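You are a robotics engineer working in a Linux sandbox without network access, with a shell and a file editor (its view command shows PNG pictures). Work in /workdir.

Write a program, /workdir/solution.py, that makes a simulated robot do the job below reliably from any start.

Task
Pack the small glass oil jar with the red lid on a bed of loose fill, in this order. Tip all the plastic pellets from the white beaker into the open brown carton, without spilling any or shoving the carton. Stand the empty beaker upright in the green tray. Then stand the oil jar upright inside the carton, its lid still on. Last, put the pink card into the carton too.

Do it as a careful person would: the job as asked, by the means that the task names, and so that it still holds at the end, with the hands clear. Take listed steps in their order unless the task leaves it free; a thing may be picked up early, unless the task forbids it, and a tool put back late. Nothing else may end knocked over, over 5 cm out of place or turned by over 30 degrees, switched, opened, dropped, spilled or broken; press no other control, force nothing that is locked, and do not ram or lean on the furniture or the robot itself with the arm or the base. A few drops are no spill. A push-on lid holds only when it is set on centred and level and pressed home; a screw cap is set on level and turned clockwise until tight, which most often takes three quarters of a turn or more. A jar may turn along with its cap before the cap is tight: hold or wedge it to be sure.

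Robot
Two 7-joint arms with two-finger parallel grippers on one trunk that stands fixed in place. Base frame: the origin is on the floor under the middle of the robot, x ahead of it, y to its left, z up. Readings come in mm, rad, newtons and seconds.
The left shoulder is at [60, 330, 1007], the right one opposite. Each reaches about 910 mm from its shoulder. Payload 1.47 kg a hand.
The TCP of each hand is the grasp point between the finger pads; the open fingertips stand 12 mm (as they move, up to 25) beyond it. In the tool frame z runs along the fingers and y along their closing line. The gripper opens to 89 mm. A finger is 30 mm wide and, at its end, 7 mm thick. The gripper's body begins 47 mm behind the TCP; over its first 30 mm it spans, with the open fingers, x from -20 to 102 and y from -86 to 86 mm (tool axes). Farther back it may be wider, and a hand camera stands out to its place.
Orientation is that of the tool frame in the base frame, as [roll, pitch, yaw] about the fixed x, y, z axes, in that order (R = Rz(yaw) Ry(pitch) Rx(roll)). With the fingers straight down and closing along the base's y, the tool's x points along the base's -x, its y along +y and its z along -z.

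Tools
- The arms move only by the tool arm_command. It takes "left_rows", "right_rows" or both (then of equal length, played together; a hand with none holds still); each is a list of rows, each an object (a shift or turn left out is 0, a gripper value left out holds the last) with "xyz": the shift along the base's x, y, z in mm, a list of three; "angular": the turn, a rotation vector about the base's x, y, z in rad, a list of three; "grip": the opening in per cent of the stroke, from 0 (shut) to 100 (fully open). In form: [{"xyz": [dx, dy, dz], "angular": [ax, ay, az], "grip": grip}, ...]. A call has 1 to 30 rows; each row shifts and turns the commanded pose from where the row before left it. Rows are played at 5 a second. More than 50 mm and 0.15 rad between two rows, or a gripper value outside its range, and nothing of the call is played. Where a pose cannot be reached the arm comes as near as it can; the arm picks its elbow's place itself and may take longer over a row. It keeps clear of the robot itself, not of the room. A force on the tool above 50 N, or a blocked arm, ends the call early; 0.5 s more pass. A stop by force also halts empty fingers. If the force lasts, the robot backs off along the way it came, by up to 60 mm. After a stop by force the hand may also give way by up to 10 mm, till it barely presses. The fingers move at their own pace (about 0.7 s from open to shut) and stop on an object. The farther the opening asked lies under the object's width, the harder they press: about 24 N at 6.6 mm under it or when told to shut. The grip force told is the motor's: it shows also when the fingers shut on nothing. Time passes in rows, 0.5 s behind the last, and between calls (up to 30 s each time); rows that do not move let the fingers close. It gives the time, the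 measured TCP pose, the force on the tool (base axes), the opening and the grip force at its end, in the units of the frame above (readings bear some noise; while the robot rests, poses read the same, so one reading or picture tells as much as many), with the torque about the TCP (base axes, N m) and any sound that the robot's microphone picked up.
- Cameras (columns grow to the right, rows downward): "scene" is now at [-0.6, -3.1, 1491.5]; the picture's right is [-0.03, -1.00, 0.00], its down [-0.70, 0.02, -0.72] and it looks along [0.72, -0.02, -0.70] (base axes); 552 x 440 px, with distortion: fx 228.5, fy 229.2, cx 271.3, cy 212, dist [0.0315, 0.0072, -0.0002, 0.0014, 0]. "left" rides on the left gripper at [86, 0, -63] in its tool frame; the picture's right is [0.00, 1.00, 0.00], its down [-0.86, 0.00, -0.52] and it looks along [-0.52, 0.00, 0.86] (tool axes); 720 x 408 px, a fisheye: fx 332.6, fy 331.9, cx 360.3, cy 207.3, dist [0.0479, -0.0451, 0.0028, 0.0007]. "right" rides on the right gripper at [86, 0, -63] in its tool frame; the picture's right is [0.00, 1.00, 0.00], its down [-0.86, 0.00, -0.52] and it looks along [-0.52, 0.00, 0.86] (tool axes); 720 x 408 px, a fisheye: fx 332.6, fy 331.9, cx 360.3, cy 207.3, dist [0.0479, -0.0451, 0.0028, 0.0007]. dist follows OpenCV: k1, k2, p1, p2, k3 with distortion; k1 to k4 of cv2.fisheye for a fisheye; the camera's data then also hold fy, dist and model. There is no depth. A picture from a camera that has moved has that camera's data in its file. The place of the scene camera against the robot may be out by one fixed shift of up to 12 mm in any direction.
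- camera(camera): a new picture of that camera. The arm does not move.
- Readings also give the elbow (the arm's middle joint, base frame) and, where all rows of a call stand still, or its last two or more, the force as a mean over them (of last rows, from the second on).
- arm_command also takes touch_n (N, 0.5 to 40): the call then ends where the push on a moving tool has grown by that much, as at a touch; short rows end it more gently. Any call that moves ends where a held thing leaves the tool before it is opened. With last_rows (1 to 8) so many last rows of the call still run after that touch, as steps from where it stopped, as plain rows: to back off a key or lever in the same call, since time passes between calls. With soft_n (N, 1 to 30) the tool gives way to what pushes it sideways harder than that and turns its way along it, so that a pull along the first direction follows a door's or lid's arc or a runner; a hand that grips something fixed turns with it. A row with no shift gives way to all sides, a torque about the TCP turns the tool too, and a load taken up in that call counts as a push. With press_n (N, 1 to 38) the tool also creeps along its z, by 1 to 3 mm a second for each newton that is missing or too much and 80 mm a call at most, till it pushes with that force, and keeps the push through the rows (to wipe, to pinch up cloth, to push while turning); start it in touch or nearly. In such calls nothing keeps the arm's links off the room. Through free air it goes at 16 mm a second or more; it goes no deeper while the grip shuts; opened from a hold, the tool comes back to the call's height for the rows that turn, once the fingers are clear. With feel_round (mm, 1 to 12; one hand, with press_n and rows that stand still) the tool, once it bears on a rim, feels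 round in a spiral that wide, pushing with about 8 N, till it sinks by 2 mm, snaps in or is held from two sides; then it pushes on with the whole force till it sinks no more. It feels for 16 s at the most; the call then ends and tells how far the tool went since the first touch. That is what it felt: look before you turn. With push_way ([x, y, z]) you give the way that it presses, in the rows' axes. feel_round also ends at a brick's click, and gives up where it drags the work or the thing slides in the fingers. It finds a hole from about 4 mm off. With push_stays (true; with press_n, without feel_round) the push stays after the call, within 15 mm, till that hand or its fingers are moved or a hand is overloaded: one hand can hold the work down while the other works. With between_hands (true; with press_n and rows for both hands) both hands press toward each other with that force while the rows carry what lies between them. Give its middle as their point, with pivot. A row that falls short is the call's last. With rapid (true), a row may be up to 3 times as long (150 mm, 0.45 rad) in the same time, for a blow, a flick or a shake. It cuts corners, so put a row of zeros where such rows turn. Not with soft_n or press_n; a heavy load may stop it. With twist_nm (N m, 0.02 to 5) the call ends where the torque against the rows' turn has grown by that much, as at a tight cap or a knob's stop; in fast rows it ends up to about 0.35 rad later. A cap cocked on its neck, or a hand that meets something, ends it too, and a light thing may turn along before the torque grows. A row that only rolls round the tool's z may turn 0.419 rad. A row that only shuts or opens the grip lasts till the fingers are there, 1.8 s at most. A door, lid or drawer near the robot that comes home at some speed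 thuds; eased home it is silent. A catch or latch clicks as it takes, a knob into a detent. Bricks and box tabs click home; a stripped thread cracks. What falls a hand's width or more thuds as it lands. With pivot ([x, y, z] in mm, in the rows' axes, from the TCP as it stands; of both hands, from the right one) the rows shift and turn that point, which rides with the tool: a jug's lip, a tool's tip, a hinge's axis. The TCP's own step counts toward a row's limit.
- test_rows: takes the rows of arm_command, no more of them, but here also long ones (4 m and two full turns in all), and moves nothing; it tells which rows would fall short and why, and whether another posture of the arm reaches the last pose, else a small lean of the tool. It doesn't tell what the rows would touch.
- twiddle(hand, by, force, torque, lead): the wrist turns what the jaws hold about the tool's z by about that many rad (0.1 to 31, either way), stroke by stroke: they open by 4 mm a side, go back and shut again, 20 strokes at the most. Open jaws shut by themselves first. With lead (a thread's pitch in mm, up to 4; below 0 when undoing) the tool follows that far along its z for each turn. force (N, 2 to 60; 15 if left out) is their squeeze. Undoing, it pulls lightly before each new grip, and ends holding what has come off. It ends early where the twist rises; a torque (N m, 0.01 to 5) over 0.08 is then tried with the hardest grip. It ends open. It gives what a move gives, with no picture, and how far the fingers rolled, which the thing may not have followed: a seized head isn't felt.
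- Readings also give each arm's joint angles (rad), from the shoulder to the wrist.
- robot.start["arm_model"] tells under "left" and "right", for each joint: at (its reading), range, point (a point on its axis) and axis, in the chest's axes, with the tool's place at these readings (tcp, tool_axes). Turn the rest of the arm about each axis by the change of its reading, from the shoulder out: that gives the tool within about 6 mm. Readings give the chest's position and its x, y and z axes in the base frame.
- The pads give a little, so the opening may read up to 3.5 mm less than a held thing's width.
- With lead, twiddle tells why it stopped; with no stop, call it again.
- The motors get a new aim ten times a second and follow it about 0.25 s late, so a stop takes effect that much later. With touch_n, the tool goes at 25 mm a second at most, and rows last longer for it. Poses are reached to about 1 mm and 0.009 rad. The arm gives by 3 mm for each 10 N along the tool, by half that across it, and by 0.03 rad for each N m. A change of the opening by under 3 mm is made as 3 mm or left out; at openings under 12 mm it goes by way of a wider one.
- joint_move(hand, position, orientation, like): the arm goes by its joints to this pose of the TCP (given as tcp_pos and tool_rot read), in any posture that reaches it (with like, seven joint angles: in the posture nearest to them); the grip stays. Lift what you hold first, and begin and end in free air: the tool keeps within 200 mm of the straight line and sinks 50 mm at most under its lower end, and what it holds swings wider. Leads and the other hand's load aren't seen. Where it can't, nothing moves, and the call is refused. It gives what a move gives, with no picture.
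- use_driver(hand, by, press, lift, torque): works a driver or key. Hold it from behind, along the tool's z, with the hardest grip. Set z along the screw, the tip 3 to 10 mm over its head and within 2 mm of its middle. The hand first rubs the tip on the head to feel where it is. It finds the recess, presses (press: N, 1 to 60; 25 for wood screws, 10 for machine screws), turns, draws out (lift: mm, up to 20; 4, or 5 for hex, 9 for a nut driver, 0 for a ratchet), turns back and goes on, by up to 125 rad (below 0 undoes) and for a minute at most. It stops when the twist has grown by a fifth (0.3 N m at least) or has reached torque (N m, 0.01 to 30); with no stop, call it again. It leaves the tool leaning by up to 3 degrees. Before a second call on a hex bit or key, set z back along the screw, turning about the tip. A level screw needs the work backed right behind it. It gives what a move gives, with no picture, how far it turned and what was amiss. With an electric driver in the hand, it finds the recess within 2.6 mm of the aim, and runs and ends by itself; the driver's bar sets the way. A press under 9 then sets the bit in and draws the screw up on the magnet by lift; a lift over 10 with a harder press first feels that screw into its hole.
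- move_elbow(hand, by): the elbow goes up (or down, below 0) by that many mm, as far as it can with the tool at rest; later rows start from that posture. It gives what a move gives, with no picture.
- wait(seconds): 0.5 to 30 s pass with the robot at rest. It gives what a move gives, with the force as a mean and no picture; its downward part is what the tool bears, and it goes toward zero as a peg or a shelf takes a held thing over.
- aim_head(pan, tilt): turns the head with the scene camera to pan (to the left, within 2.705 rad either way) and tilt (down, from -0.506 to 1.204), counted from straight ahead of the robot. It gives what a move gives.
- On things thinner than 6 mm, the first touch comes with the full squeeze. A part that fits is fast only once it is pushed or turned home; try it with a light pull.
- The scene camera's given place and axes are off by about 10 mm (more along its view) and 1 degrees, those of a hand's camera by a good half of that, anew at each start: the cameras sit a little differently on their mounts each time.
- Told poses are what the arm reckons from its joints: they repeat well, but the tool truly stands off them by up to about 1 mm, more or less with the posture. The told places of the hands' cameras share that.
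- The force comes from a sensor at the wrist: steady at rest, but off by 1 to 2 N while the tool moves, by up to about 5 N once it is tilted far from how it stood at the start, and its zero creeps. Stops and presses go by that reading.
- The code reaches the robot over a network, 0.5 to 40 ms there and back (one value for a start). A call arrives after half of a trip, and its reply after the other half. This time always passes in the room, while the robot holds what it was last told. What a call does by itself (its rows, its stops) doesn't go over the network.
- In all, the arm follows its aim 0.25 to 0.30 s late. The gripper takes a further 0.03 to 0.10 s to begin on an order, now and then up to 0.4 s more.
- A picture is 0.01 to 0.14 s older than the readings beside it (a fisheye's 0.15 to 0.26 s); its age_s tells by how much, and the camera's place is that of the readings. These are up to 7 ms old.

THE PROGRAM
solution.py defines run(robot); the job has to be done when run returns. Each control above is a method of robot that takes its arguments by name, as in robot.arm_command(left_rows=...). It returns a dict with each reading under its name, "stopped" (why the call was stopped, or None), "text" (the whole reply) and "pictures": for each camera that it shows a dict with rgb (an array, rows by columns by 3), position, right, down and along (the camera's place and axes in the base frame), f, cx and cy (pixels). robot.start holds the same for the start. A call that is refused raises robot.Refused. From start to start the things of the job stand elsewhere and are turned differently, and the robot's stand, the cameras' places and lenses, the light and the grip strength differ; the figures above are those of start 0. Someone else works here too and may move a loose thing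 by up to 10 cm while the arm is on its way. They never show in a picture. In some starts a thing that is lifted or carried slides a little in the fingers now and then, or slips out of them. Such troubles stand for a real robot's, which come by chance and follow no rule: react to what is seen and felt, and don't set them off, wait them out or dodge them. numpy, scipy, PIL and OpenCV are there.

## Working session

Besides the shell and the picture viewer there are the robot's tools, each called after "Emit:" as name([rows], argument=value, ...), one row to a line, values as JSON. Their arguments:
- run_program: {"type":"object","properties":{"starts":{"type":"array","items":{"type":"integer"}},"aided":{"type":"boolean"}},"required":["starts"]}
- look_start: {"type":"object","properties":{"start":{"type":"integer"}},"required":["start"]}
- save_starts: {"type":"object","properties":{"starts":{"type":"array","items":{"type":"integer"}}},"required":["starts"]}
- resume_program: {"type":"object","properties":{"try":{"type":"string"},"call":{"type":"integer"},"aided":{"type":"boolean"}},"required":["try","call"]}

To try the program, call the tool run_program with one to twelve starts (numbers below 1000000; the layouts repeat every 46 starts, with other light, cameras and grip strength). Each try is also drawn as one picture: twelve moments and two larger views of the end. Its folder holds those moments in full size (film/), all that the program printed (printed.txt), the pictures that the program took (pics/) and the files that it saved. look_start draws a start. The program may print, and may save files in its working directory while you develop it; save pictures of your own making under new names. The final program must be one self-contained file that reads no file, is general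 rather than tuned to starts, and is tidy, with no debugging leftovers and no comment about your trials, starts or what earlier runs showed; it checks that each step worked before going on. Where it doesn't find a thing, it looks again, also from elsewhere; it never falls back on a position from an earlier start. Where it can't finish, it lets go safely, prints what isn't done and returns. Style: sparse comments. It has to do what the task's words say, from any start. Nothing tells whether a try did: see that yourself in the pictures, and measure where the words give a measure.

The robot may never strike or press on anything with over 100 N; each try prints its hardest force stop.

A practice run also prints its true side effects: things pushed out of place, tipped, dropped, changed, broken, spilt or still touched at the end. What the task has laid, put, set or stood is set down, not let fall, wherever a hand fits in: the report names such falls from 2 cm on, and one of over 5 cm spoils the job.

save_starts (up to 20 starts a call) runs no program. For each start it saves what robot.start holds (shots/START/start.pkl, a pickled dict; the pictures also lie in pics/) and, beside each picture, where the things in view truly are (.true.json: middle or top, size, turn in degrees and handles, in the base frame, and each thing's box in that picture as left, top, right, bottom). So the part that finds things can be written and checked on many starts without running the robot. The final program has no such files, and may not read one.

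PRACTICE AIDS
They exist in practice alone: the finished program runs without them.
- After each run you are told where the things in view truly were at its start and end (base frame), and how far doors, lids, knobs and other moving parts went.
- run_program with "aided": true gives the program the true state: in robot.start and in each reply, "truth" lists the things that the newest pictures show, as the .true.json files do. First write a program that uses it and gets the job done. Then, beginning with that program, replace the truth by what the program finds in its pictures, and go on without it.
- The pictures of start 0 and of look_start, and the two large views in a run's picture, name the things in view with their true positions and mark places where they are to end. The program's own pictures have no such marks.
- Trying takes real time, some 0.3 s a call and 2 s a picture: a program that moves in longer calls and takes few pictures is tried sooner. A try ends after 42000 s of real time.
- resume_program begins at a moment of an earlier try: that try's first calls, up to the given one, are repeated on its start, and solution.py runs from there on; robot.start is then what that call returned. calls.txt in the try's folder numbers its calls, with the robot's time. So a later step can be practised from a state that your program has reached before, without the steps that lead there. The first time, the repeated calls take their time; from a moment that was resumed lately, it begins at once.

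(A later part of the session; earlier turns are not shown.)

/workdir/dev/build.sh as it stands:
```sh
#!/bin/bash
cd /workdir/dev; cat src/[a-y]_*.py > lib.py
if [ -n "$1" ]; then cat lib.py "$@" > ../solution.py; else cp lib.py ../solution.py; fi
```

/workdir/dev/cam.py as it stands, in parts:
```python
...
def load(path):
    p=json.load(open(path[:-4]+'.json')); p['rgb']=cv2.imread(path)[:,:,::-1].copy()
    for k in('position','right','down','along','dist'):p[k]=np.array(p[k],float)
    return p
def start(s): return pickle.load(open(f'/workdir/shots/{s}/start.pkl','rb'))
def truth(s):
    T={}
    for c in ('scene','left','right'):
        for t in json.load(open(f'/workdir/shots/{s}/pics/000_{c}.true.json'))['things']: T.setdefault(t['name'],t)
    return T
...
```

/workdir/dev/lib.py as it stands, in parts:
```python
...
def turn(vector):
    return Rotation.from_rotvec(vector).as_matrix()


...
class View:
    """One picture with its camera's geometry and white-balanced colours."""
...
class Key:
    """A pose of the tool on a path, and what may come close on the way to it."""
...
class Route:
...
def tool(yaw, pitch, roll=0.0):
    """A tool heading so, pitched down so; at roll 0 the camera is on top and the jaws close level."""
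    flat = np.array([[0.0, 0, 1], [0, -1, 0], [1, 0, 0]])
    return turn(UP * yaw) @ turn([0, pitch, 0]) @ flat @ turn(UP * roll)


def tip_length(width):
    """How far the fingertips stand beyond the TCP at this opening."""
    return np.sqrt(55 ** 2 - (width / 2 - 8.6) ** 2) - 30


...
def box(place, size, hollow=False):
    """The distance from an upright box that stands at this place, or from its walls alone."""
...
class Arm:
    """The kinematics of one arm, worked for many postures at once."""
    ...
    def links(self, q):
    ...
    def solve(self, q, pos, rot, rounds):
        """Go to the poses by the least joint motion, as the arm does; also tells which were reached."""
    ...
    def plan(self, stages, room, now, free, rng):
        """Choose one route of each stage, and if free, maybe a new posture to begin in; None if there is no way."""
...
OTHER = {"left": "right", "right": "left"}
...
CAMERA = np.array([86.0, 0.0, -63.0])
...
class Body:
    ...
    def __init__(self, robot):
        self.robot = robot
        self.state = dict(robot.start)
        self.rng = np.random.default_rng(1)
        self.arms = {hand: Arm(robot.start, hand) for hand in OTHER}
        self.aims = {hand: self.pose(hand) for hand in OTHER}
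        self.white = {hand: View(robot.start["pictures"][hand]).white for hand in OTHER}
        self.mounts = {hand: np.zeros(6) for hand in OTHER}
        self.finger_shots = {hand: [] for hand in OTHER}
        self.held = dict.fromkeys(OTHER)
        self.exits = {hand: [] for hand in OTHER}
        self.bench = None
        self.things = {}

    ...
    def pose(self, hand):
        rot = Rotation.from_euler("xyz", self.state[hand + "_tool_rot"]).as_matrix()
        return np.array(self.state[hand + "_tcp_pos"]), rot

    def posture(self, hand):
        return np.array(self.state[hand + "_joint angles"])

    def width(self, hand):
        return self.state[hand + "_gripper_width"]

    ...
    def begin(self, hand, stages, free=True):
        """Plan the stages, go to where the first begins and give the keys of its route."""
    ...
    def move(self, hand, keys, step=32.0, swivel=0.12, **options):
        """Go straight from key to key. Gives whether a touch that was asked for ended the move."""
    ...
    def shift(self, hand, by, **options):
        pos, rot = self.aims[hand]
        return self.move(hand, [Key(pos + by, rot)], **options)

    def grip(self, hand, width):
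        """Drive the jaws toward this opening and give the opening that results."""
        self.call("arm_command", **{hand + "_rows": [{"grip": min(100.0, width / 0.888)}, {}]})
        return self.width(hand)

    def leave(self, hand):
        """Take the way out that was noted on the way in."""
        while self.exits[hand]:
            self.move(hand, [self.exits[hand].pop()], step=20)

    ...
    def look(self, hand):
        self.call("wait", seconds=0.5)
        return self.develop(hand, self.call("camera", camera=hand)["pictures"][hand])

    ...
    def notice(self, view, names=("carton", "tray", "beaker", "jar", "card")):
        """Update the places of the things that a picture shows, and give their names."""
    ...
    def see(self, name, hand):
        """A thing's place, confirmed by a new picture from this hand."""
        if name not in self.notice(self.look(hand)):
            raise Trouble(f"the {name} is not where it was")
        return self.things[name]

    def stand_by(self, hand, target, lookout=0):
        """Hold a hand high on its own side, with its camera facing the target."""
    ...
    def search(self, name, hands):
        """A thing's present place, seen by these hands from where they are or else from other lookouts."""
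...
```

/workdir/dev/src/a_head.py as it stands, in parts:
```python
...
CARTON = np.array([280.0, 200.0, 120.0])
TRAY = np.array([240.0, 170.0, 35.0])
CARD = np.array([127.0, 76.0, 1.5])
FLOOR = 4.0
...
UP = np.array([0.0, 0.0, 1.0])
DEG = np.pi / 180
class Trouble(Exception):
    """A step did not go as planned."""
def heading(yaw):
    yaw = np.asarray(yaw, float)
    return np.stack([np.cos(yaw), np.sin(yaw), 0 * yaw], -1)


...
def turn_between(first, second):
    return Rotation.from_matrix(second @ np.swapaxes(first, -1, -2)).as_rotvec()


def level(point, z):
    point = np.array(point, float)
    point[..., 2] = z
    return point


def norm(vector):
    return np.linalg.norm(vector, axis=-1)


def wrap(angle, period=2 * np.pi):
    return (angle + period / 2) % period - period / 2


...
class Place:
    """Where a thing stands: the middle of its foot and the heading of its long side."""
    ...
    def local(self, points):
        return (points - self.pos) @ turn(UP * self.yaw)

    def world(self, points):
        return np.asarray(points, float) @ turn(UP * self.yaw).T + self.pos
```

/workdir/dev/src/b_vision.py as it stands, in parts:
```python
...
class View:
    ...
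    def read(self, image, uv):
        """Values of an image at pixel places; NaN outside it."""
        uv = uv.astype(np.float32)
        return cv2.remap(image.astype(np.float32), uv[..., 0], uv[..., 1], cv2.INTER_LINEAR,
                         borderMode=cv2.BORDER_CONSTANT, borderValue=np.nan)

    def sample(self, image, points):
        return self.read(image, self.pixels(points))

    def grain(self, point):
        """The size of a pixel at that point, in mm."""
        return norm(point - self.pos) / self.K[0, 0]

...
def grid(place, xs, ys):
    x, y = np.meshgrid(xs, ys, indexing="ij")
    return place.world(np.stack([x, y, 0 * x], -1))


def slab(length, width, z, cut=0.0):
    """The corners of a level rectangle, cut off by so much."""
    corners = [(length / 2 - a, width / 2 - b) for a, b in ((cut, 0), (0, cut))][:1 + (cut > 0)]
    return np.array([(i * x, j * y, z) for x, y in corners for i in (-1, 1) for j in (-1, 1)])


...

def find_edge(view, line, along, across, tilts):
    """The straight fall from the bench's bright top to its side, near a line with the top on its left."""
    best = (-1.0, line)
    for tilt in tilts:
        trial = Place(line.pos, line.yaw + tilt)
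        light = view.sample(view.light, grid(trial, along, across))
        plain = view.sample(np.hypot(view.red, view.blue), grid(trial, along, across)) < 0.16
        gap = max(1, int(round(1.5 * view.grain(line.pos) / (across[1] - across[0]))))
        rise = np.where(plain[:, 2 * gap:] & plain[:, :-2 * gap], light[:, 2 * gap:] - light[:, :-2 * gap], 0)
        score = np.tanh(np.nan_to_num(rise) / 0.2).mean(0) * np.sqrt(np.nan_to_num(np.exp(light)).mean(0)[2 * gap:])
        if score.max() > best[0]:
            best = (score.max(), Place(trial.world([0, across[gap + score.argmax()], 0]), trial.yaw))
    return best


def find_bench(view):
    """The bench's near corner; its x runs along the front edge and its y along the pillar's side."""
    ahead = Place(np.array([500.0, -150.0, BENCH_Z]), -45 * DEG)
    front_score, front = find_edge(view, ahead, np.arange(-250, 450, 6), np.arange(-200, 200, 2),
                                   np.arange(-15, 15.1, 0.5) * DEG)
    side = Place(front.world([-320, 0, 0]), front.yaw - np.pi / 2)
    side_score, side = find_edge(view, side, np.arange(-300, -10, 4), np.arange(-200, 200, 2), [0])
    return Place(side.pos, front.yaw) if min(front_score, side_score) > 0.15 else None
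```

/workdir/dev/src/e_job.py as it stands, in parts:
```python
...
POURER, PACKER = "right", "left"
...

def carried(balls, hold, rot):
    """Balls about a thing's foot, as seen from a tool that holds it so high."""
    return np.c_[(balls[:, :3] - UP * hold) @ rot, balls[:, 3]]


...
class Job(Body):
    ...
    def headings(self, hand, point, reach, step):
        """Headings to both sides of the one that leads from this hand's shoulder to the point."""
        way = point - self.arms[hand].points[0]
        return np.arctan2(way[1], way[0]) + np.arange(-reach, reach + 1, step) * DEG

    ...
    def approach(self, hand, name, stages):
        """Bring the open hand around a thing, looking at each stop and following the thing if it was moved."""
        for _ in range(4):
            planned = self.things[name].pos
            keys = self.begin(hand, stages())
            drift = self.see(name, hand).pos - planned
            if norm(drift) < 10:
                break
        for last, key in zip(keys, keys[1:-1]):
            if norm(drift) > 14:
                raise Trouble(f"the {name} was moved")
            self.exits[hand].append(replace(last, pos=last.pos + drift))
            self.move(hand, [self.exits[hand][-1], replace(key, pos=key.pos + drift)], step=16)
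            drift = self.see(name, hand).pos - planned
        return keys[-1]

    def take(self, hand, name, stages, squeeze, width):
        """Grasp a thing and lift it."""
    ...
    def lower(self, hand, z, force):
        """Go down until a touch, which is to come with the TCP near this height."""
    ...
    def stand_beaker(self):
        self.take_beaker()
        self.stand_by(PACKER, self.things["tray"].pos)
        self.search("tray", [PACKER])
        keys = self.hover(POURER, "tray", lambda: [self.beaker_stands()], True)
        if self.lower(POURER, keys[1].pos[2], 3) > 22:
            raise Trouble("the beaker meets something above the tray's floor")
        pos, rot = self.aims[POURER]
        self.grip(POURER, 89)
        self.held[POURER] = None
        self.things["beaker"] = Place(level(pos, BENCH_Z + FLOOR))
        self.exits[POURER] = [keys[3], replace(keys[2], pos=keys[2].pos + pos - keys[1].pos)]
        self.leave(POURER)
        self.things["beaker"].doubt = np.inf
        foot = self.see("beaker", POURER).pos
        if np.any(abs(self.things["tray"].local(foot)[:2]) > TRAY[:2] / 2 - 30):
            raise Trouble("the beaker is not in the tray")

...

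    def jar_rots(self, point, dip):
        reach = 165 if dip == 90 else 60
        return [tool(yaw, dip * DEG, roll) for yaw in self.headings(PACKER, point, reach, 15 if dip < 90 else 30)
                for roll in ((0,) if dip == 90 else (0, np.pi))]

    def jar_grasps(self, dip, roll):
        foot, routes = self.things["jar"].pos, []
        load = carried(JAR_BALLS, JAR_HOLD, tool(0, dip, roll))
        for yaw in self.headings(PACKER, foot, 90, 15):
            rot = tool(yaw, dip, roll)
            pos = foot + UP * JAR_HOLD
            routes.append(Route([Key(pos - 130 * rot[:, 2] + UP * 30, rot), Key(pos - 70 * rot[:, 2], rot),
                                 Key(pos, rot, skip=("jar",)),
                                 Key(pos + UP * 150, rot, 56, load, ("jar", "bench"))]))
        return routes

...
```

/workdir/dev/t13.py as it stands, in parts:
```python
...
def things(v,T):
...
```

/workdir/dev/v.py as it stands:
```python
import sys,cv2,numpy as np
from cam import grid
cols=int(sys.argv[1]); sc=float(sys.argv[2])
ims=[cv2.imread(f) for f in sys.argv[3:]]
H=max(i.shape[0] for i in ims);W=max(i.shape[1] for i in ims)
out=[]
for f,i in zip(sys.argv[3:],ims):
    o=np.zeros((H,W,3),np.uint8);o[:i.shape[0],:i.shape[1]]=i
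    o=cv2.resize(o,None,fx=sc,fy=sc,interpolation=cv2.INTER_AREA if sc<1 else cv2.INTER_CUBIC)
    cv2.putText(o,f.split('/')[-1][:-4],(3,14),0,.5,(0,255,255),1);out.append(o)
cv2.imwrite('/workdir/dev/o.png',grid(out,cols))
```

View /workdir/dev/o.png

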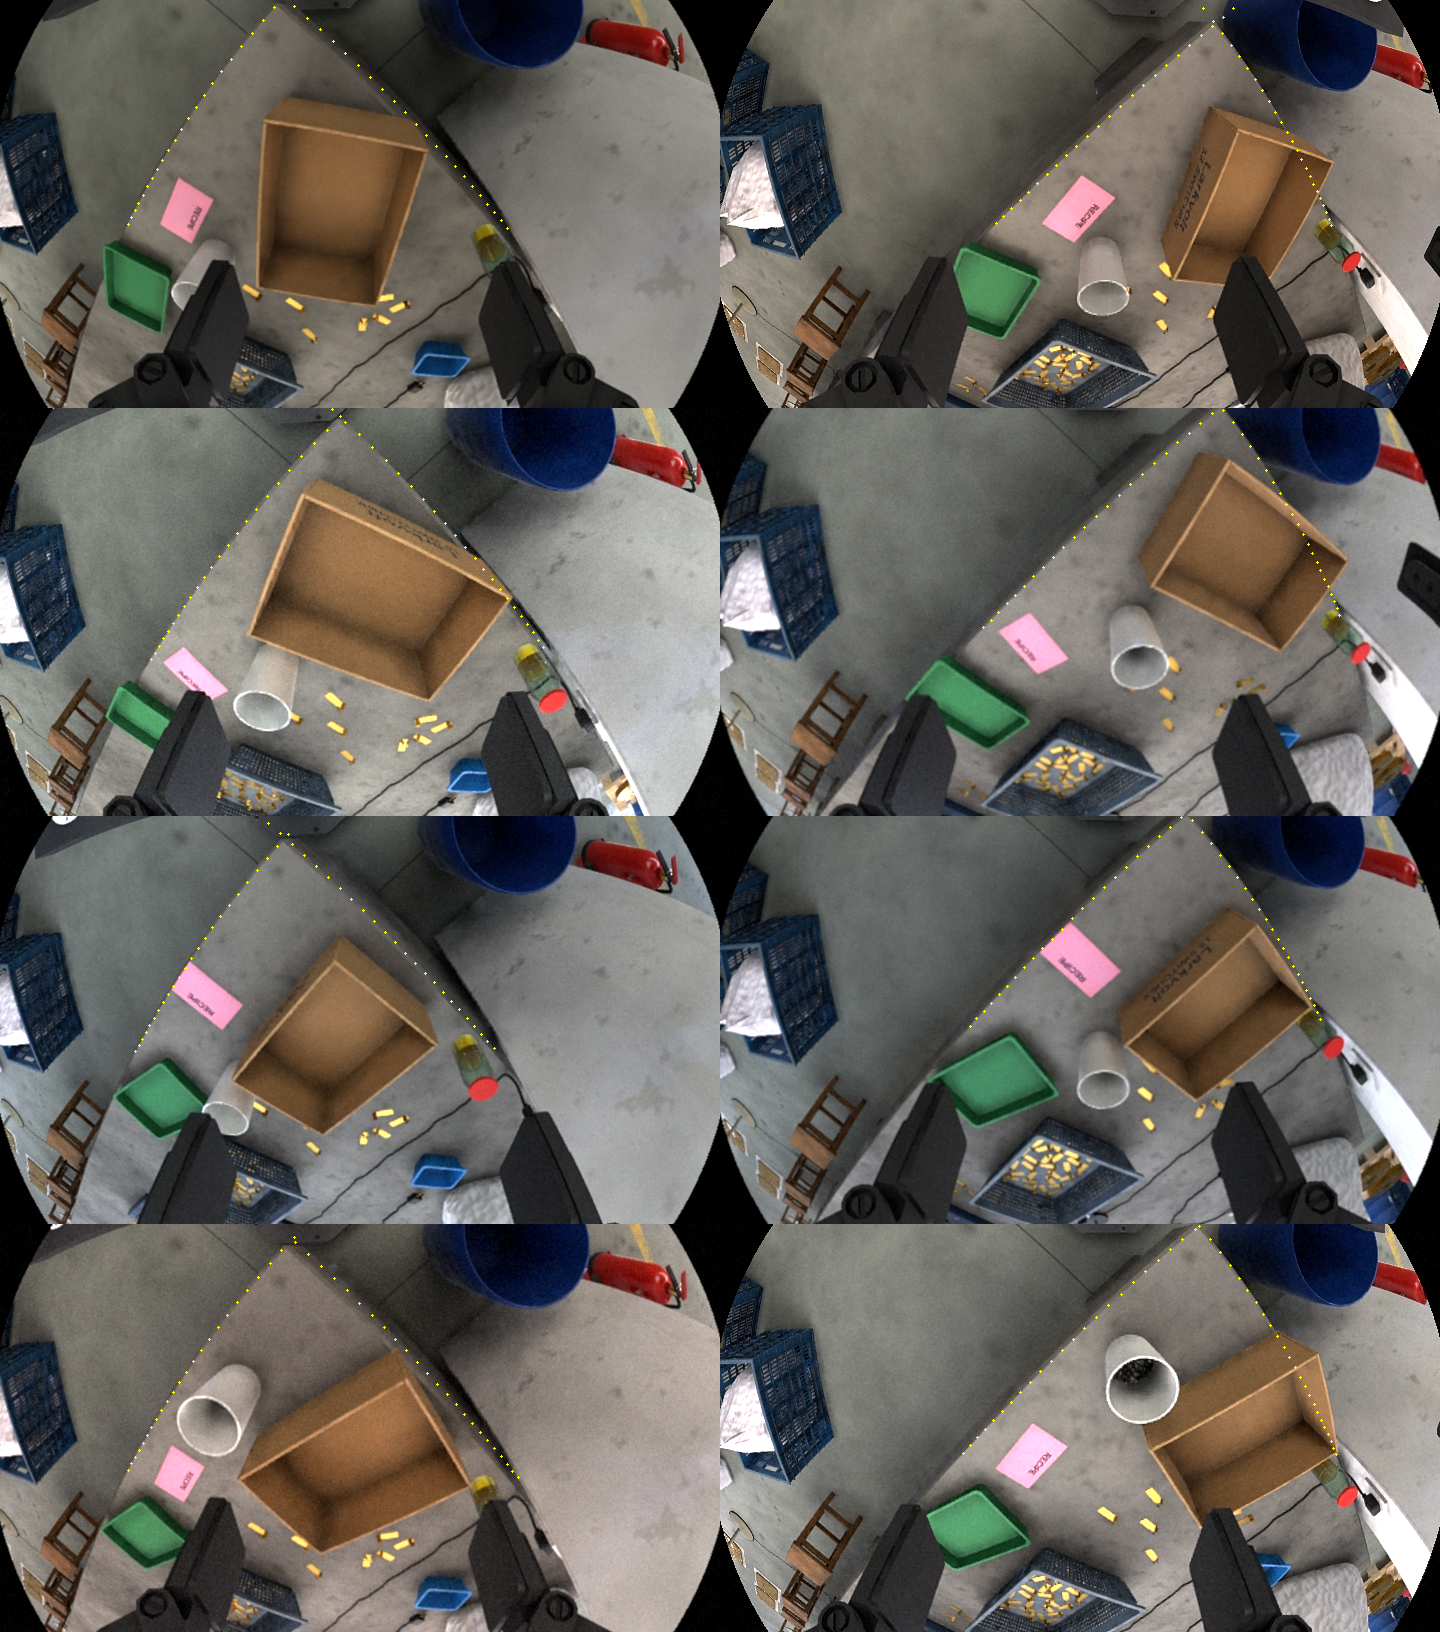

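```bash
cd /workdir/dev; python - <<'E'
s=open('src/b_vision.py').read()
a=s.index('def find_edge(');b=s.index('def find_bench(')
s=s[:a]+'''def find_edge(view, line, along, across, tilts):
    """The straight fall from the bench's bright top to its side, near a line with the top on its left."""
    best = (-1.0, line)
    tint = cv2.GaussianBlur(np.hypot(view.red, view.blue), (0, 0), 1.0)
    gap = max(1, int(round(1.5 * view.grain(line.pos) / (across[1] - across[0]))))
    for tilt in tilts:
        trial = Place(line.pos, line.yaw + tilt)
        light, plain = (view.sample(image, grid(trial, along, across)) for image in (view.light, tint))
        rise = np.where(plain[:, 2 * gap:] < 0.18, light[:, 2 * gap:] - light[:, :-2 * gap], 0)
        score = np.tanh(np.nan_to_num(rise) / 0.3).mean(0) * np.sqrt(np.nan_to_num(np.exp(light)).mean(0)[2 * gap:])
        if score.max() > best[0]:
            best = (score.max(), Place(trial.world([0, across[gap + score.argmax()], 0]), trial.yaw))
    return best


'''+s[b:]
open('src/b_vision.py','w').write(s)

s=open('src/e_job.py').read()
s=s.replace('''        for last, key in zip(keys, keys[1:-1]):
            if norm(drift) > 14:
                raise Trouble(f"the {name} was moved")
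            self.exits[hand].append(replace(last, pos=last.pos + drift))
            self.move(hand, [self.exits[hand][-1], replace(key, pos=key.pos + drift)], step=16)
            drift = self.see(name, hand).pos - planned
        return keys[-1]
''','''        for last, key in zip(keys, keys[1:-1]):
            if last is not keys[0]:
                drift = self.see(name, hand).pos - planned
            if norm(drift) > 14:
                raise Trouble(f"the {name} was moved")
            self.exits[hand].append(replace(last, pos=last.pos + drift))
            self.move(hand, [self.exits[hand][-1], replace(key, pos=key.pos + drift)], step=16)
        return keys[-1]
''')
s=s.replace('''Key(pos - 130 * rot[:, 2] + UP * 30, rot), Key(pos - 70 * rot[:, 2], rot),
                                 Key(pos, rot, skip=("jar",)),''','''Key(pos - 130 * rot[:, 2] + UP * 30, rot), Key(pos - 64 * rot[:, 2], rot),
                                 Key(pos, rot, skip=("jar",)),''')
s=s.replace('''        self.stand_by(PACKER, self.things["tray"].pos)
        self.search("tray", [PACKER])
''','''        self.stand_by(PACKER, self.things["tray"].pos)
''')
a=s.index('    def jar_rots');b=s.index('    def jar_grasps');s=s[:a]+s[b:]
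s=s.replace('''

def carried(''','''# The card is slid until a long edge hangs over by this much, and pinched with the TCP this far off the bench.
OVERHANG, PINCH_OFF, SLIDE_WIDTH = 24.0, 30.0, 34.0
CARD_REACH = PINCH_OFF - OVERHANG + CARD[1]
CARD_LOAD = np.array([(x, 0, CARD_REACH - z, 5) for x in np.linspace(-59, 59, 5) for z in (5, 38, 71)])


def carried(''')
s=s.rstrip()+'''

    # The card

    def trace_front(self, view, x):
        """Sharpen the line of the bench's front edge about this spot."""
        score, edge = find_edge(view, Place(self.bench.world([x, 0, 0]), self.bench.yaw), np.arange(-170, 171, 3),
                                np.arange(-40, 40, 0.5), np.arange(-3, 3.1, 0.25) * DEG)
        print("   edge", round(score, 2), edge.yaw / DEG, edge.pos @ heading(45 * DEG))
        if score < 0.15:
            raise Trouble("the bench's edge does not show")
        self.bench = Place(edge.world([-x, 0, 0]), edge.yaw)

    def look_down(self, hand, point, height):
        """A picture from straight above a point."""
        routes = []
        for yaw in self.headings(hand, point, 90, 30):
            for roll, pitch in ((0, 52), (np.pi, 122)):
                rot = tool(yaw, pitch * DEG, roll)
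                routes.append(Route([Key(point + UP * height - rot @ CAMERA, rot)]))
        self.begin(hand, [routes])
        view = self.look(hand)
        self.notice(view)
        return view

    def card_pinches(self, x):
        inward = heading(self.bench.yaw + np.pi / 2)
        pos = self.bench.world([x, -PINCH_OFF, CARD[2] + 0.5])
        routes = []
        for roll in (-90, 90):
            rot = tool(self.bench.yaw + np.pi / 2, 0, roll * DEG)
            routes.append(Route([Key(pos - 20 * inward + UP * 130, rot, 30), Key(pos - 45 * inward + UP * 70, rot, 30),
                                 Key(pos - 45 * inward, rot, 30), Key(pos, rot, 30, touching=True),
                                 Key(pos + UP * 190, rot, 0, touching=True)]))
        return routes

    def card_paths(self):
        """Ways to slide the card to the edge, best first: its places on each."""
        card, bench = self.things["card"], self.bench
        walls = [box(self.things["carton"], CARTON), box(self.things["tray"], TRAY)]
        rim = np.linspace(slab(*(CARD - 4)[:2], 1)[[0, 1, 3, 2]], slab(*(CARD - 4)[:2], 1)[[1, 3, 2, 0]], 8)
        start_x, start_y, _ = bench.local(card.pos)
        least = wrap(bench.yaw - card.yaw, np.pi)
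        paths = []
        for x in np.r_[start_x, np.arange(240, 660, 30)]:
            goal = bench.world([x, CARD[1] / 2 - OVERHANG, 0])
            for spin in (least, least - np.pi * np.sign(least)):
                for via_x, via_y in ((x, 45), (x, 75), (start_x, 45), (x, start_y)):
                    via = goal if abs(spin) < 0.25 and via_y == 45 and via_x == x else bench.world([via_x, via_y, 0])
                    path = [card, Place(via, card.yaw), Place(via, card.yaw + spin), Place(goal, card.yaw + spin)]
                    swept = np.array([Place(a.pos + t * (b.pos - a.pos), a.yaw + t * (b.yaw - a.yaw)).world(rim)
                                      for a, b in zip(path, path[1:]) for t in np.linspace(0, 1, 10)])
                    gaps = np.min([wall(swept).min((1, 2)) for wall in walls], 0)
                    if gaps.min() > min(gaps[0] - 1, 5):
                        length = norm(via - card.pos) + norm(goal - via)
                        paths.append((length / 300 + abs(spin) / 3 + max(0, 25 - gaps[10:].min()) / 25, x, path))
        return sorted(paths, key=lambda entry: entry[0])

    def card_slides(self, path):
        """Ways for two fingertips to take the card along that path."""
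        inner = np.sign(path[-1].local(path[-1].pos + heading(self.bench.yaw + np.pi / 2))[1])
        tips = np.array([(x, y, 0) for x in (-15, 15) for y in (-24, 24)], float)
        routes = []
        for along in (0, -25, 25):
            for twist in np.arange(4) * np.pi / 2:
                for lean in (0, -22, 22):
                    spots = [place.world([along, 14 * inner, CARD[2]]) for place in path]
                    rots = [tool(place.yaw + twist, (90 + lean) * DEG) for place in path]
                    if min(self.bench.local(spot + tips @ rot.T)[:, 1].min() for spot, rot in zip(spots, rots)) < 3:
                        continue
                    keys = [Key(spot - rot @ (-15 * np.sign(lean), 0, tip_length(SLIDE_WIDTH)), rot, SLIDE_WIDTH,
                                skip=("bench",)) for spot, rot in zip(spots, rots)]
                    above = [replace(key, pos=key.pos + UP * z) for key, z in ((keys[0], 150), (keys[0], 30), (keys[-1], 150))]
                    routes.append(Route(above[:2] + keys + above[2:], abs(along) / 150 + abs(lean) / 80))
        return routes

    def choose_slide(self):
        arm, room, pinches, options = self.arms[POURER], self.room(POURER), {}, []
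        for cost, x, path in self.card_paths()[:60]:
            if len(options) > 2 and cost > min(options, key=lambda option: option[0])[0]:
                break
            if x not in pinches:
                pinches[x] = arm.plan([self.card_pinches(x)], room, self.posture(POURER), True, self.rng)
            if pinches[x] and all(cost + pinches[x][0] < option[0] for option in options):
                routes = self.card_slides(path)
                slide = arm.plan([routes], room, self.posture(POURER), True, self.rng)
                if slide:
                    options.append((cost + pinches[x][0] + slide[0], routes))
        if not options:
            raise Trouble("there is no way to slide the card to the edge")
        return min(options, key=lambda option: option[0])[1]

    def slide_card(self):
        self.grip(POURER, SLIDE_WIDTH)
        planned = self.things["card"]
        keys = self.begin(POURER, [self.choose_slide()])
        self.exits[POURER] = keys[:1]
        self.move(POURER, keys[1:2], step=20)
        card = self.see("card", POURER)
        if norm(card.pos - planned.pos) > 7 or abs(wrap(card.yaw - planned.yaw, np.pi)) > 0.1:
            raise Trouble("the card was moved")
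        self.move(POURER, [replace(keys[2], pos=keys[2].pos + UP * 8)], step=8)
        if not self.shift(POURER, -UP * 16, step=1.2, touch_n=3):
            raise Trouble("the fingers did not feel the card")
        for last, key in zip(keys[2:], keys[3:-1]):
            pos = self.aims[POURER][0]
            if norm(key.pos - last.pos) > 1:
                self.exits[POURER] = [replace(key, pos=key.pos + UP * 150)]
                self.move(POURER, [replace(key, pos=level(key.pos, pos[2]))], step=5, swivel=0.06, press_n=5,
                          push_way=[0, 0, -1])
        pos, rot = self.aims[POURER]
        self.exits[POURER] = [keys[-1], Key(pos + UP * 15, rot)]
        self.leave(POURER)

    def card_offset(self):
        """The card's spot along the edge, its overhang and its angle to the edge."""
        card = self.things["card"]
        x, y, _ = self.bench.local(card.pos)
        return x, CARD[1] / 2 - y, wrap(card.yaw - self.bench.yaw, np.pi)

    def take_card(self):
        self.stand_by(PACKER, self.things["carton"].pos)
        self.search("card", [POURER, PACKER])
        for _ in range(5):
            x = self.card_offset()[0]
            self.trace_front(self.look_down(POURER, self.bench.world([x, 45, 0]), 320), x)
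            x, overhang, angle = self.card_offset()
            print("   card", x, overhang, angle / DEG)
            if overhang > OVERHANG - 6 and abs(angle) < 6 * DEG:
                break
            self.slide_card()
        self.grip(POURER, 30)
        keys = self.begin(POURER, [self.card_pinches(x)])
        self.look(POURER)
        self.exits[POURER] = keys[:3]
        self.move(POURER, keys[1:3], step=20)
        self.move(POURER, keys[3:4], step=4, touch_n=5)
        self.look(POURER)
        self.grip(POURER, 0)
        self.look(POURER)
        self.held[POURER] = "card"
        self.shift(POURER, UP * 12, step=4)
        self.exits[POURER] = keys[-1:]
        self.leave(POURER)
        self.look(POURER)
        self.look(PACKER)

    def card_lays(self):
        carton, routes = self.things["carton"], []
        for x in np.arange(-100, 101, 25):
            for y in (-40, 0, 40):
                for yaw in carton.yaw + np.arange(4) * np.pi / 2:
                    for roll in (-90, 90):
                        foot = carton.world([x, y, FLOOR])
                        rot = tool(yaw, 70 * DEG, roll * DEG)
                        pos = foot - CARD_REACH * rot[:, 2]
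                        routes.append(Route([Key(pos + UP * 170, rot, 0, CARD_LOAD),
                                             Key(pos, rot, 20, CARD_LOAD, ("bench",)),
                                             Key(pos - 50 * heading(yaw) - UP * 25, rot, 20, skip=("bench",))]))
        return routes

    def lay_card(self):
        keys = self.begin(POURER, [self.card_lays()])
        self.look(POURER)
        self.look(PACKER)
        print("rise", self.lower(POURER, keys[1].pos[2], 1.5))
        self.look(POURER)
        self.look(PACKER)
        self.grip(POURER, 20)
        self.look(POURER)
        self.look(PACKER)
        self.held[POURER] = None
        self.leave(POURER)
        self.look(POURER)
        self.look(PACKER)
'''
open('src/e_job.py','w').write(s)
E
cat > x2.py <<'E'

def run(robot):
    job = Job(robot)
    for step in (job.survey, job.pour, job.stand_beaker, job.pack_jar, job.take_card, job.lay_card):
        print("==", step.__name__, job.state["t"])
        step()
E
./build.sh dbg.py x2.py; python t17.py | awk '{print $1,$2,$3,$4,"  ",$9,$10,$11}' | column -c 200
```

```text
bash: column: command not found
```

Emit:
run_program(starts=[0], aided=true)

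```text
start 0: the program crashed; ended at 201 s after 124 calls; force stops 0; side effects: lot card is still touched; picture: runs/011_start0/film.png
truly, at the start (base frame, mm): pellet beaker middle [657.0, -101.0, 785.0], turned 110.0 degrees; packing carton middle [508.0, 130.0, 780.0], turned -138.0 degrees; tray middle [803.0, -330.0, 737.0], turned 161.0 degrees; oil jar middle [694.0, 299.0, 782.0], turned 63.0 degrees; lot card middle [591.0, -205.0, 721.0], turned -41.0 degrees
truly, at the end (base frame, mm): pellet beaker middle [799.0, -330.0, 789.0], turned 73.0 degrees; packing carton middle [508.0, 130.0, 780.0], turned -138.0 degrees; tray middle [803.0, -330.0, 737.0], turned 161.0 degrees; oil jar middle [557.0, 183.0, 798.0], turned 50.0 degrees; lot card middle [574.0, -219.0, 912.0], turned -41.0 degrees; lid middle [557.0, 183.0, 864.0], turned 50.0 degrees; brass contact middle [792.0, -28.0, 727.0], turned -134.0 degrees; brass contact middle [742.0, 64.0, 727.0], turned -142.0 degrees
ok 89 t=145 from [ 314. -384. 1216.] carton [-0.5  0. ] tray [-1.  -0.6] beaker [-0.4 -2.3] jar [ 0.5 -0.2] card [-0.9 -1.2] (0.2s)
   plan [14] (0.08, 'direct') (0.1s)
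   look 92 t=150 from [ 587. -208. 1049.] card [-0.1 -1.7] (0.2s)
   edge 0.35 -45.5 233.98712591520868
   card 482.0319476462764 0.3052110409487838 4.043133093830408
   grip 93 right 34.0 0.0 [-0.5, -0.6, -1.7] [571.3, -184.3, 937.5]
   plan [2] (0.36, [-1.3, 0.7, 0.9, 2.5, 1.8, 1.0, 1.6]) (0.1s)
   plan [28] (0.08, 'direct') (0.6s)
   plan [28] (0.08, 'direct') (0.6s)
   plan [36] (0.08, 'direct') (0.5s)
   plan [2] (0.35, [-1.5, 1.0, 1.1, 2.5, 1.7, 0.7, 1.5]) (0.1s)
   plan [28] (0.08, 'direct') (0.6s)
   plan [36] (0.08, 'direct') (0.5s)
   plan [2] (0.35, [-1.6, 1.2, 1.2, 2.4, 1.5, 0.5, 1.6]) (0.1s)
   plan [28] (0.08, 'direct') (0.6s)
   plan [36] (0.08, 'direct') (0.6s)
   plan [2] (0.37, [-1.4, 0.7, 1.0, 2.6, 1.8, 1.0, 1.5]) (0.1s)
   plan [28] (0.09, 'direct') (0.6s)
   plan [36] (0.08, 'direct') (0.6s)
   plan [2] (0.37, [-1.6, 1.0, 1.2, 2.6, 1.8, 0.7, 1.3]) (0.1s)
   plan [2] (0.39, [-1.6, 1.1, 1.2, 2.7, 1.9, 0.6, 1.2]) (0.1s)
   plan [2] (0.46, [-1.6, 1.2, 1.2, 2.7, 2.0, 0.6, 1.0]) (0.1s)
   plan [28] (0.08, 'direct') (0.5s)
   look 97 t=165 from [ 537. -261.  846.] card [ 0.7 -0.1] (0.1s)
   stop 99 arm_command stopped in row 9 (right hand): the force on the tool changed by as much as was asked; the commanded pose now lies on the row's line, as far along as the tool got
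   plan [14] (0.03, 'direct') (0.1s)
   look 105 t=177 from [ 591. -204. 1045.] tray [-0.4  1.1] card [-0.6 -1.4] (0.1s)
   edge 0.38 -45.25 234.48748905095673
   card 480.2916285397945 22.192510610985593 3.5746915835524034
   grip 106 right 30.0 0.0 [-1.0, -0.2, -0.9] [585.9, -163.9, 937.5]
   plan [2] (0.36, [-1.6, 1.1, 1.2, 2.5, 1.6, 0.6, 1.5]) (0.1s)
   grip 116 right 2.3 21.1 [2.3, 1.2, -0.9] [542.1, -253.6, 722.2]
== lay_card 200.7
   plan [216] None (0.3s)
Traceback (most recent call last):
  File "solution.py", line 1220, in run
    step()
    ~~~~^^
  File "solution.py", line 1172, in lay_card
    keys = self.begin(POURER, [self.card_lays()])
  File "solution.py", line 590, in begin
    raise Trouble(f"the {hand} arm finds no clear way")
<run_path>.Trouble: the right arm finds no clear way
```

```bash
cd /workdir/dev; grep -A22 "== pack_jar" ../runs/011_start0/printed.txt; ls ../runs/011_start0/pics/*.png | tail -n 12 | xargs python v.py 3 0.8; tail -25 ../runs/011_start0/calls.txt
```

```text
== pack_jar 89.9
   plan [3] (0.43, [-0.7, -0.7, 0.4, 2.0, 0.4, 1.8, 1.6]) (0.0s)
   plan [10] (0.12, 'direct') (0.1s)
   look 59 t=101 from [ 484.  115. 1092.] carton [-0.5 -0. ] tray [-1.8 -4.4] card [-0.4 -1.1] (0.2s)
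   grip 60 left 88.8 0.0 [-0.8, -0.3, 1.0] [523.6, 143.1, 997.2]
   look 62 t=104 from [ 484.  115. 1092.] carton [-0.5  0. ] tray [-1.6 -4.2] card [-0.3 -1.2] (0.2s)
   look 64 t=105 from [ 314. -384. 1216.] carton [-0.5  0. ] tray [-0.6 -0.8] beaker [-0.4 -2.3] jar [ 1.8 -1.9] card [-1.  -1.1] (0.2s)
   plan [13, 13] (0.2, 'direct') (0.9s)
   plan [13, 13] (0.14, 'direct') (0.7s)
   plan [13, 13] (0.14, 'direct') (0.6s)
   look 67 t=111 from [ 669.  219. 1045.] jar [ 0.7 -0.6] (0.0s)
   look 70 t=114 from [669. 220. 949.] jar [1.  0.6] (0.0s)
   grip 72 left 55.6 24.1 [-0.4, 0.0, 0.1] [694.8, 300.5, 819.2]
   plan [13] (0.07, 'direct') (0.0s)
   look 77 t=124 from [ 314. -384. 1216.] carton [-0.5  0. ] tray [-0.9 -0.7] beaker [-0.4 -2.3] card [-0.8 -1.1] (0.2s)
   stop 79 arm_command stopped in row 26 (left hand): the force on the tool changed by as much as was asked; the commanded pose now lies on the row's line, as far along as the tool got
   grip 82 left 76.0 0.1 [0.1, 0.0, 0.0] [557.8, 185.5, 832.9]
   look 86 t=140 from [ 514.  114. 1035.] jar [ 0.5 -0.2] (0.1s)
jar rise 3.0 lean 0.7362464120469908
== take_card 139.7
   plan [3] (0.19, 'direct') (0.0s)
   look 89 t=145 from [ 314. -384. 1216.] carton [-0.5  0. ] tray [-1.  -0.6] beaker [-0.4 -2.3] jar [ 0.5 -0.2] card [-0.9 -1.2] (0.2s)
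   plan [14] (0.08, 'direct') (0.1s)
100 169.8 s arm_command
101 170.9 s arm_command
102 173.2 s arm_command
103 176.3 s arm_command
104 177.3 s wait
105 177.3 s camera
106 178.9 s arm_command
107 180.5 s joint_move
108 181.8 s joint_move
109 184.0 s joint_move
110 185.0 s wait
111 185.0 s camera
112 187.7 s arm_command
113 191.4 s arm_command
114 192.4 s wait
115 192.4 s camera
116 193.8 s arm_command
117 194.8 s wait
118 194.8 s camera
119 195.9 s arm_command
120 198.6 s arm_command
121 199.7 s wait
122 199.7 s camera
123 200.7 s wait
124 200.7 s camera
```

View /workdir/dev/o.png

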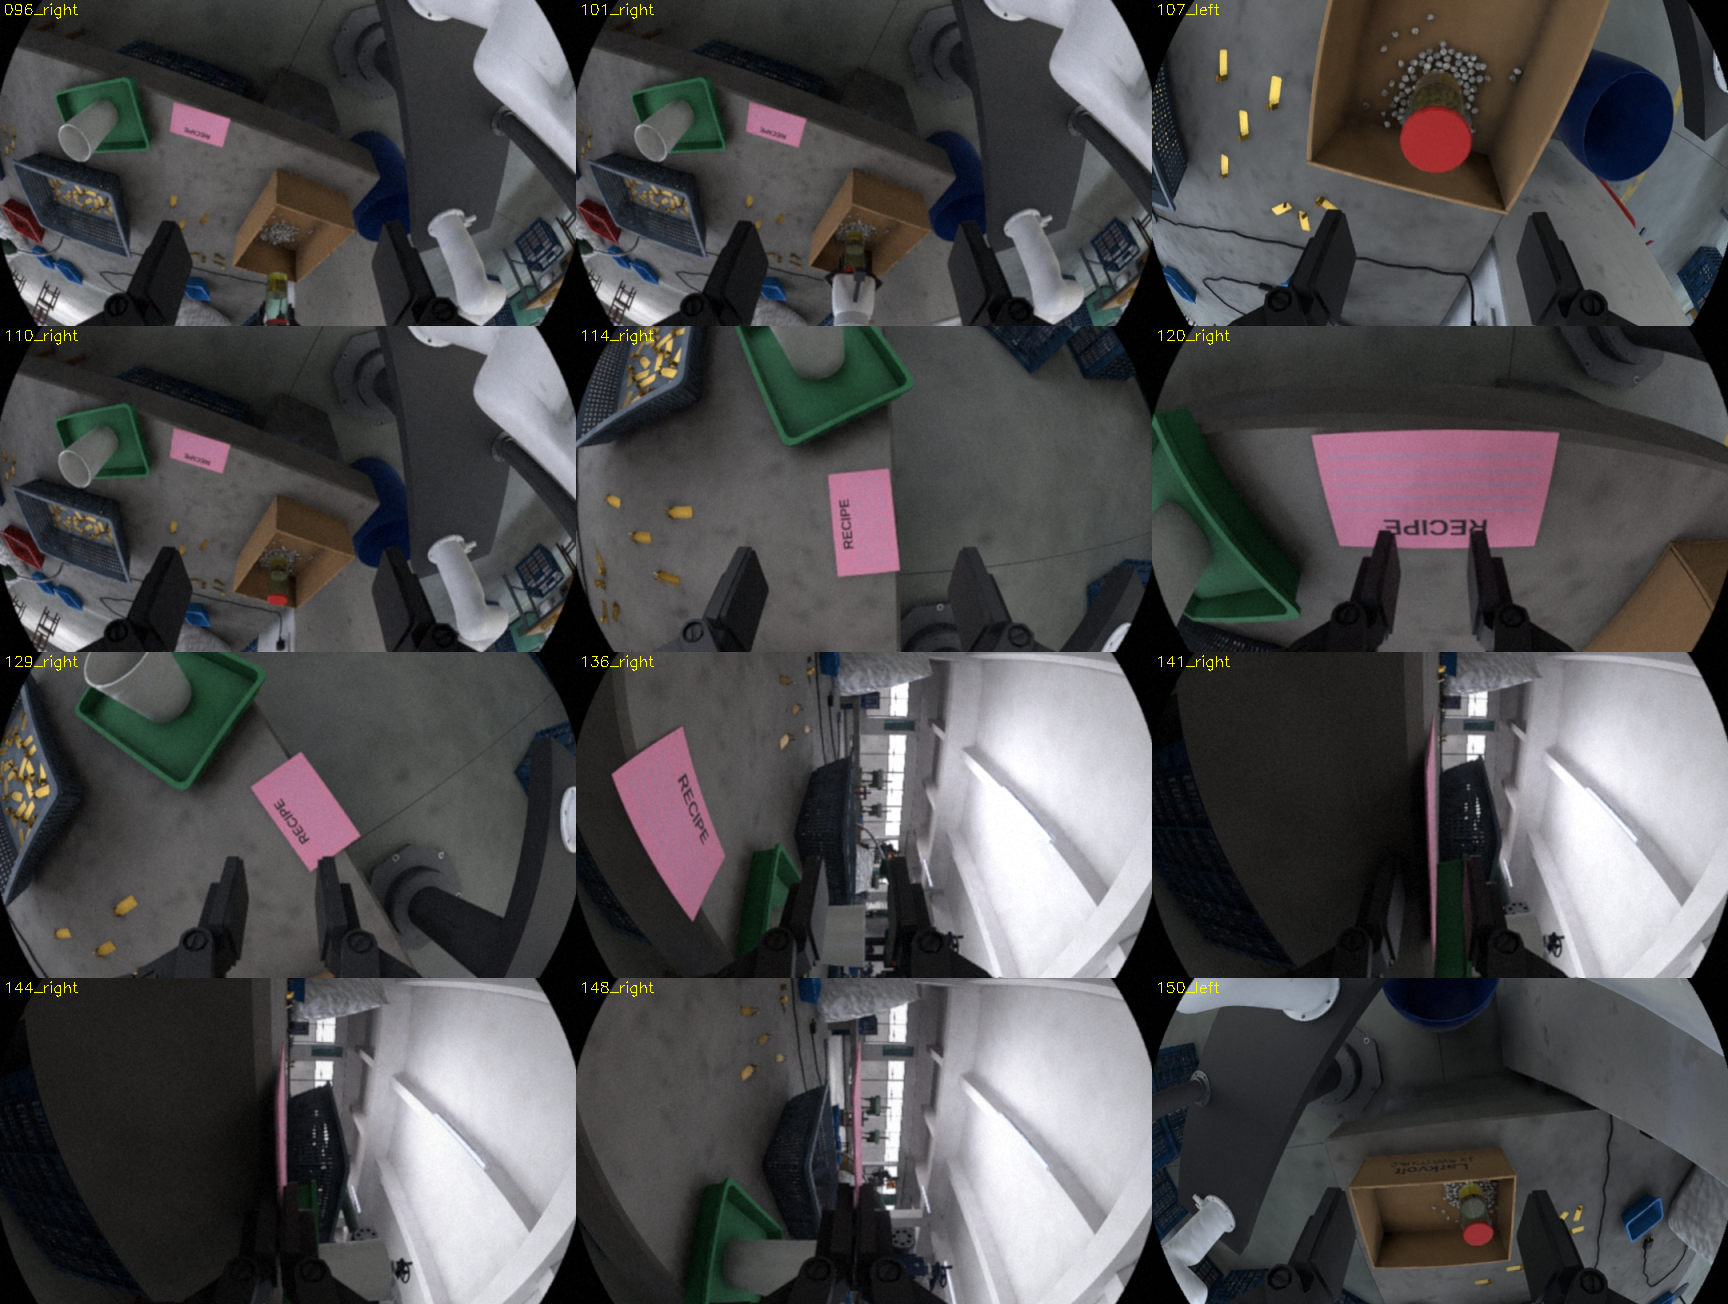

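```bash
cd /workdir/dev; cat > fake.py <<'E'
"""Kinematic stand-in: perfect sight, no physics."""
import lib;from lib import *;import cam
N={'carton':'packing carton','tray':'tray','card':'lot card','jar':'oil jar','beaker':'pellet beaker'}
class FakeRobot:
    class Refused(Exception):pass
    def __init__(s,n):
        s.start=cam.start(n);s.arms={h:Arm(s.start,h) for h in OTHER};s.q={h:np.array(s.start[h+'_joint angles']) for h in OTHER};s.w={h:88.8 for h in OTHER};s.t=0
    def reply(s,**k):
        r=dict(stopped=None,text='',t=s.t);r.update(k)
        for h in OTHER:
            p,R,_,_=s.arms[h].links(s.q[h][None]);r[h+'_tcp_pos']=p[0];r[h+'_tool_rot']=Rotation.from_matrix(R[0]).as_euler('xyz');r[h+'_joint angles']=s.q[h];r[h+'_gripper_width']=s.w[h]
        return r
    def wait(s,seconds):s.t+=seconds;return s.reply()
    def joint_move(s,hand,position,orientation,like):
        s.t+=abs(s.q[hand]-like).max()/.75+.5;s.q[hand]=np.array(like);return s.reply()
    def arm_command(s,left_rows=None,right_rows=None,**k):
        h='left' if left_rows else 'right';a=s.arms[h];p,R,_,_=a.links(s.q[h][None])
        for row in left_rows or right_rows:
            if 'grip' in row:s.w[h]=row['grip']*.888
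            p=p+row.get('xyz',np.zeros(3));R=turn(row.get('angular',np.zeros(3)))@R
            s.q[h]=a.solve(s.q[h][None],p,R,3)[0][0];s.t+=.2
        s.t+=.5
        return s.reply()
def setup(n):
    r=FakeRobot(n);j=Job(r);T=cam.truth(n)
    b=find_bench(View(r.start['pictures']['scene']));ax,ay=heading(-45*DEG),heading(45*DEG)
    y=round((b.world([300,0,0])@ay+10-35)/50)*50+35;x=round((b.world([0,250,0])@ax+20-13)/50)*50+13
    j.bench=Place(level(x*ax+y*ay,720),-45*DEG)
    j.things={k:Place(level(T[v]['centre'],720),0. if k in('jar','beaker') else T[v]['yaw']*DEG,3.) for k,v in N.items()}
    return j
E
cat > t18.py <<'E'
from fake import *
np.set_printoptions(precision=1,suppress=True,linewidth=200)
j=setup(0);j.stand_by('left',j.things['carton'].pos)
j.things['jar']=Place(np.array([557,183,734.]))
R=j.card_lays();a=j.arms['right'];room=j.room('right')
for k in (1,2,3):
    b=a.plan([[Route(r.keys[:k]) for r in R]],room,j.posture('right'),True,j.rng);print(k,b and b[0])
print(CARD_LOAD,R[0].keys[0])
E
python t18.py
```

```text
1 0.049442838886918694
2 1.6079852707674136
3 None
[[-59.    0.   77.    5. ]
 [-59.    0.   44.    5. ]
 [-59.    0.   11.    5. ]
 [-29.5   0.   77.    5. ]
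 [-29.5   0.   44.    5. ]
 [-29.5   0.   11.    5. ]
 [  0.    0.   77.    5. ]
 [  0.    0.   44.    5. ]
 [  0.    0.   11.    5. ]
 [ 29.5   0.   77.    5. ]
 [ 29.5   0.   44.    5. ]
 [ 29.5   0.   11.    5. ]
 [ 59.    0.   77.    5. ]
 [ 59.    0.   44.    5. ]
 [ 59.    0.   11.    5. ]] Key(pos=array([576.4, 245.4, 971.1]), rot=array([[ 0.7, -0.7, -0.3],
       [-0.7, -0.6, -0.2],
       [ 0. ,  0.3, -0.9]]), width=0, load=array([[-59. ,   0. ,  77. ,   5. ],
       [-59. ,   0. ,  44. ,   5. ],
       [-59. ,   0. ,  11. ,   5. ],
       [-29.5,   0. ,  77. ,   5. ],
       [-29.5,   0. ,  44. ,   5. ],
       [-29.5,   0. ,  11. ,   5. ],
       [  0. ,   0. ,  77. ,   5. ],
       [  0. ,   0. ,  44. ,   5. ],
       [  0. ,   0. ,  11. ,   5. ],
       [ 29.5,   0. ,  77. ,   5. ],
       [ 29.5,   0. ,  44. ,   5. ],
       [ 29.5,   0. ,  11. ,   5. ],
       [ 59. ,   0. ,  77. ,   5. ],
       [ 59. ,   0. ,  44. ,   5. ],
       [ 59. ,   0. ,  11. ,   5. ]]), skip=(), touching=False)
```

```bash
cd /workdir/dev; python - <<'E'
s=open('src/e_job.py').read()
s=s.replace("if norm(key.pos - last.pos) > 1:","if norm(key.pos - last.pos) > 1 or norm(turn_between(last.rot, key.rot)) > 0.01:")
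open('src/e_job.py','w').write(s)
E
cat > x3.py <<'E'

import pickle
def run(robot):
    print(list(robot.start))
    d = pickle.load(open('/workdir/shots/0/start.pkl', 'rb'))
    now = robot.start
    class R:
        start = d
        Refused = robot.Refused
    job = Job(R); job.robot = robot; job.state.update(now); job.aims = {h: job.pose(h) for h in OTHER}
    ax, ay = heading(-45 * DEG), heading(45 * DEG)
    job.bench = Place(level(113 * ax + 235 * ay, 720), -45 * DEG)
    job.things = dict(carton=Place(np.array([508, 130, 720.]), 42 * DEG), jar=Place(np.array([557, 183, 734.])), tray=Place(np.array([803, -330, 720.]), 161 * DEG), beaker=Place(np.array([799, -330, 724.])))
    job.held['right'] = 'card'
    R = [Route(r.keys[:2]) for r in job.card_lays()]
    keys = job.begin('right', [R])
    def show():
        job.look('left'); print([(t['centre'], t['tilt'], t['foot_top_z']) for t in job.state['truth'] if t['name'] == 'lot card'], job.state['right_force'], job.state['right_tcp_pos'])
    job.look('right'); show()
    print("rise", job.lower('right', keys[1].pos[2], 1.5)); show(); job.look('right')
    job.grip('right', 20); show(); job.look('right')
    job.leave('right'); show()
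    job.grip('right', 0)
E
./build.sh dbg.py x3.py
```

```text
(no output)
```

Emit:
resume_program(try="011_start0", call=124, aided=true)

```text
start 0: the program ran to its end; ended at 227 s after 20 calls; force stops 0; side effects: none; picture: runs/012_start0/film.png
truly, at the start (base frame, mm): pellet beaker middle [657.0, -101.0, 785.0], turned 110.0 degrees; packing carton middle [508.0, 130.0, 780.0], turned -138.0 degrees; tray middle [803.0, -330.0, 737.0], turned 161.0 degrees; oil jar middle [694.0, 299.0, 782.0], turned 63.0 degrees; lot card middle [591.0, -205.0, 721.0], turned -41.0 degrees
truly, at the end (base frame, mm): pellet beaker middle [799.0, -330.0, 789.0], turned 73.0 degrees; packing carton middle [508.0, 130.0, 780.0], turned -138.0 degrees; tray middle [803.0, -330.0, 737.0], turned 161.0 degrees; oil jar middle [557.0, 183.0, 798.0], turned 50.0 degrees; lot card middle [495.0, 102.0, 732.0], turned 124.0 degrees; lid middle [556.0, 182.0, 864.0], turned 50.0 degrees; brass contact middle [742.0, 64.0, 727.0], turned -142.0 degrees; brass contact middle [802.0, 252.0, 727.0], turned 102.0 degrees; brass contact middle [792.0, -28.0, 727.0], turned -134.0 degrees; brass contact middle [827.0, 64.0, 727.0], turned -135.0 degrees; brass contact middle [830.0, 291.0, 727.0], turned -54.0 degrees; work lamp plug middle [677.0, 526.0, 860.0], turned 45.0 degrees
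['stopped', 'text', 't', 'left_tcp_pos', 'left_tool_rot', 'left_force', 'left_ft_torque', 'left_gripper_width', 'left_grasp_force', 'left_joint angles', 'left_elbow', 'right_tcp_pos', 'right_tool_rot', 'right_force', 'right_ft_torque', 'right_gripper_width', 'right_grasp_force', 'right_joint angles', 'right_elbow', 'chest position', 'chest axes', 'head pan, tilt', 'taken', 'truth', 'pictures', 'arm_model']
   plan [216] (2.7, 'direct') (0.3s)
[([519.0, 140.0, 929.0], 110, [889.0, 968.0])] [0.8, -0.3, -0.1] [506.3, 128.8, 972.3]
   stop 7 arm_command stopped in row 22 (right hand): the force on the tool changed by as much as was asked; the commanded pose now lies on the row's line, as far along as the tool got
rise 7.245205095555434
[([518.0, 141.0, 765.0], 110, [725.0, 804.0])] [0.9, -0.1, -0.1] [505.8, 129.5, 808.3]
   grip 12 right 19.9 0.1 [1.1, -0.1, -0.5] [505.9, 129.4, 808.2]
[([517.0, 137.0, 760.0], 116, [725.0, 794.0])] [1.1, -0.1, -0.4] [505.9, 129.4, 808.2]
[([499.0, 109.0, 733.0], 173, [725.0, 741.0])] [0.5, -0.3, -0.1] [505.8, 127.1, 970.6]
   grip 20 right 0.0 19.1 [0.6, -0.6, 0.2] [505.8, 127.1, 971.7]
```

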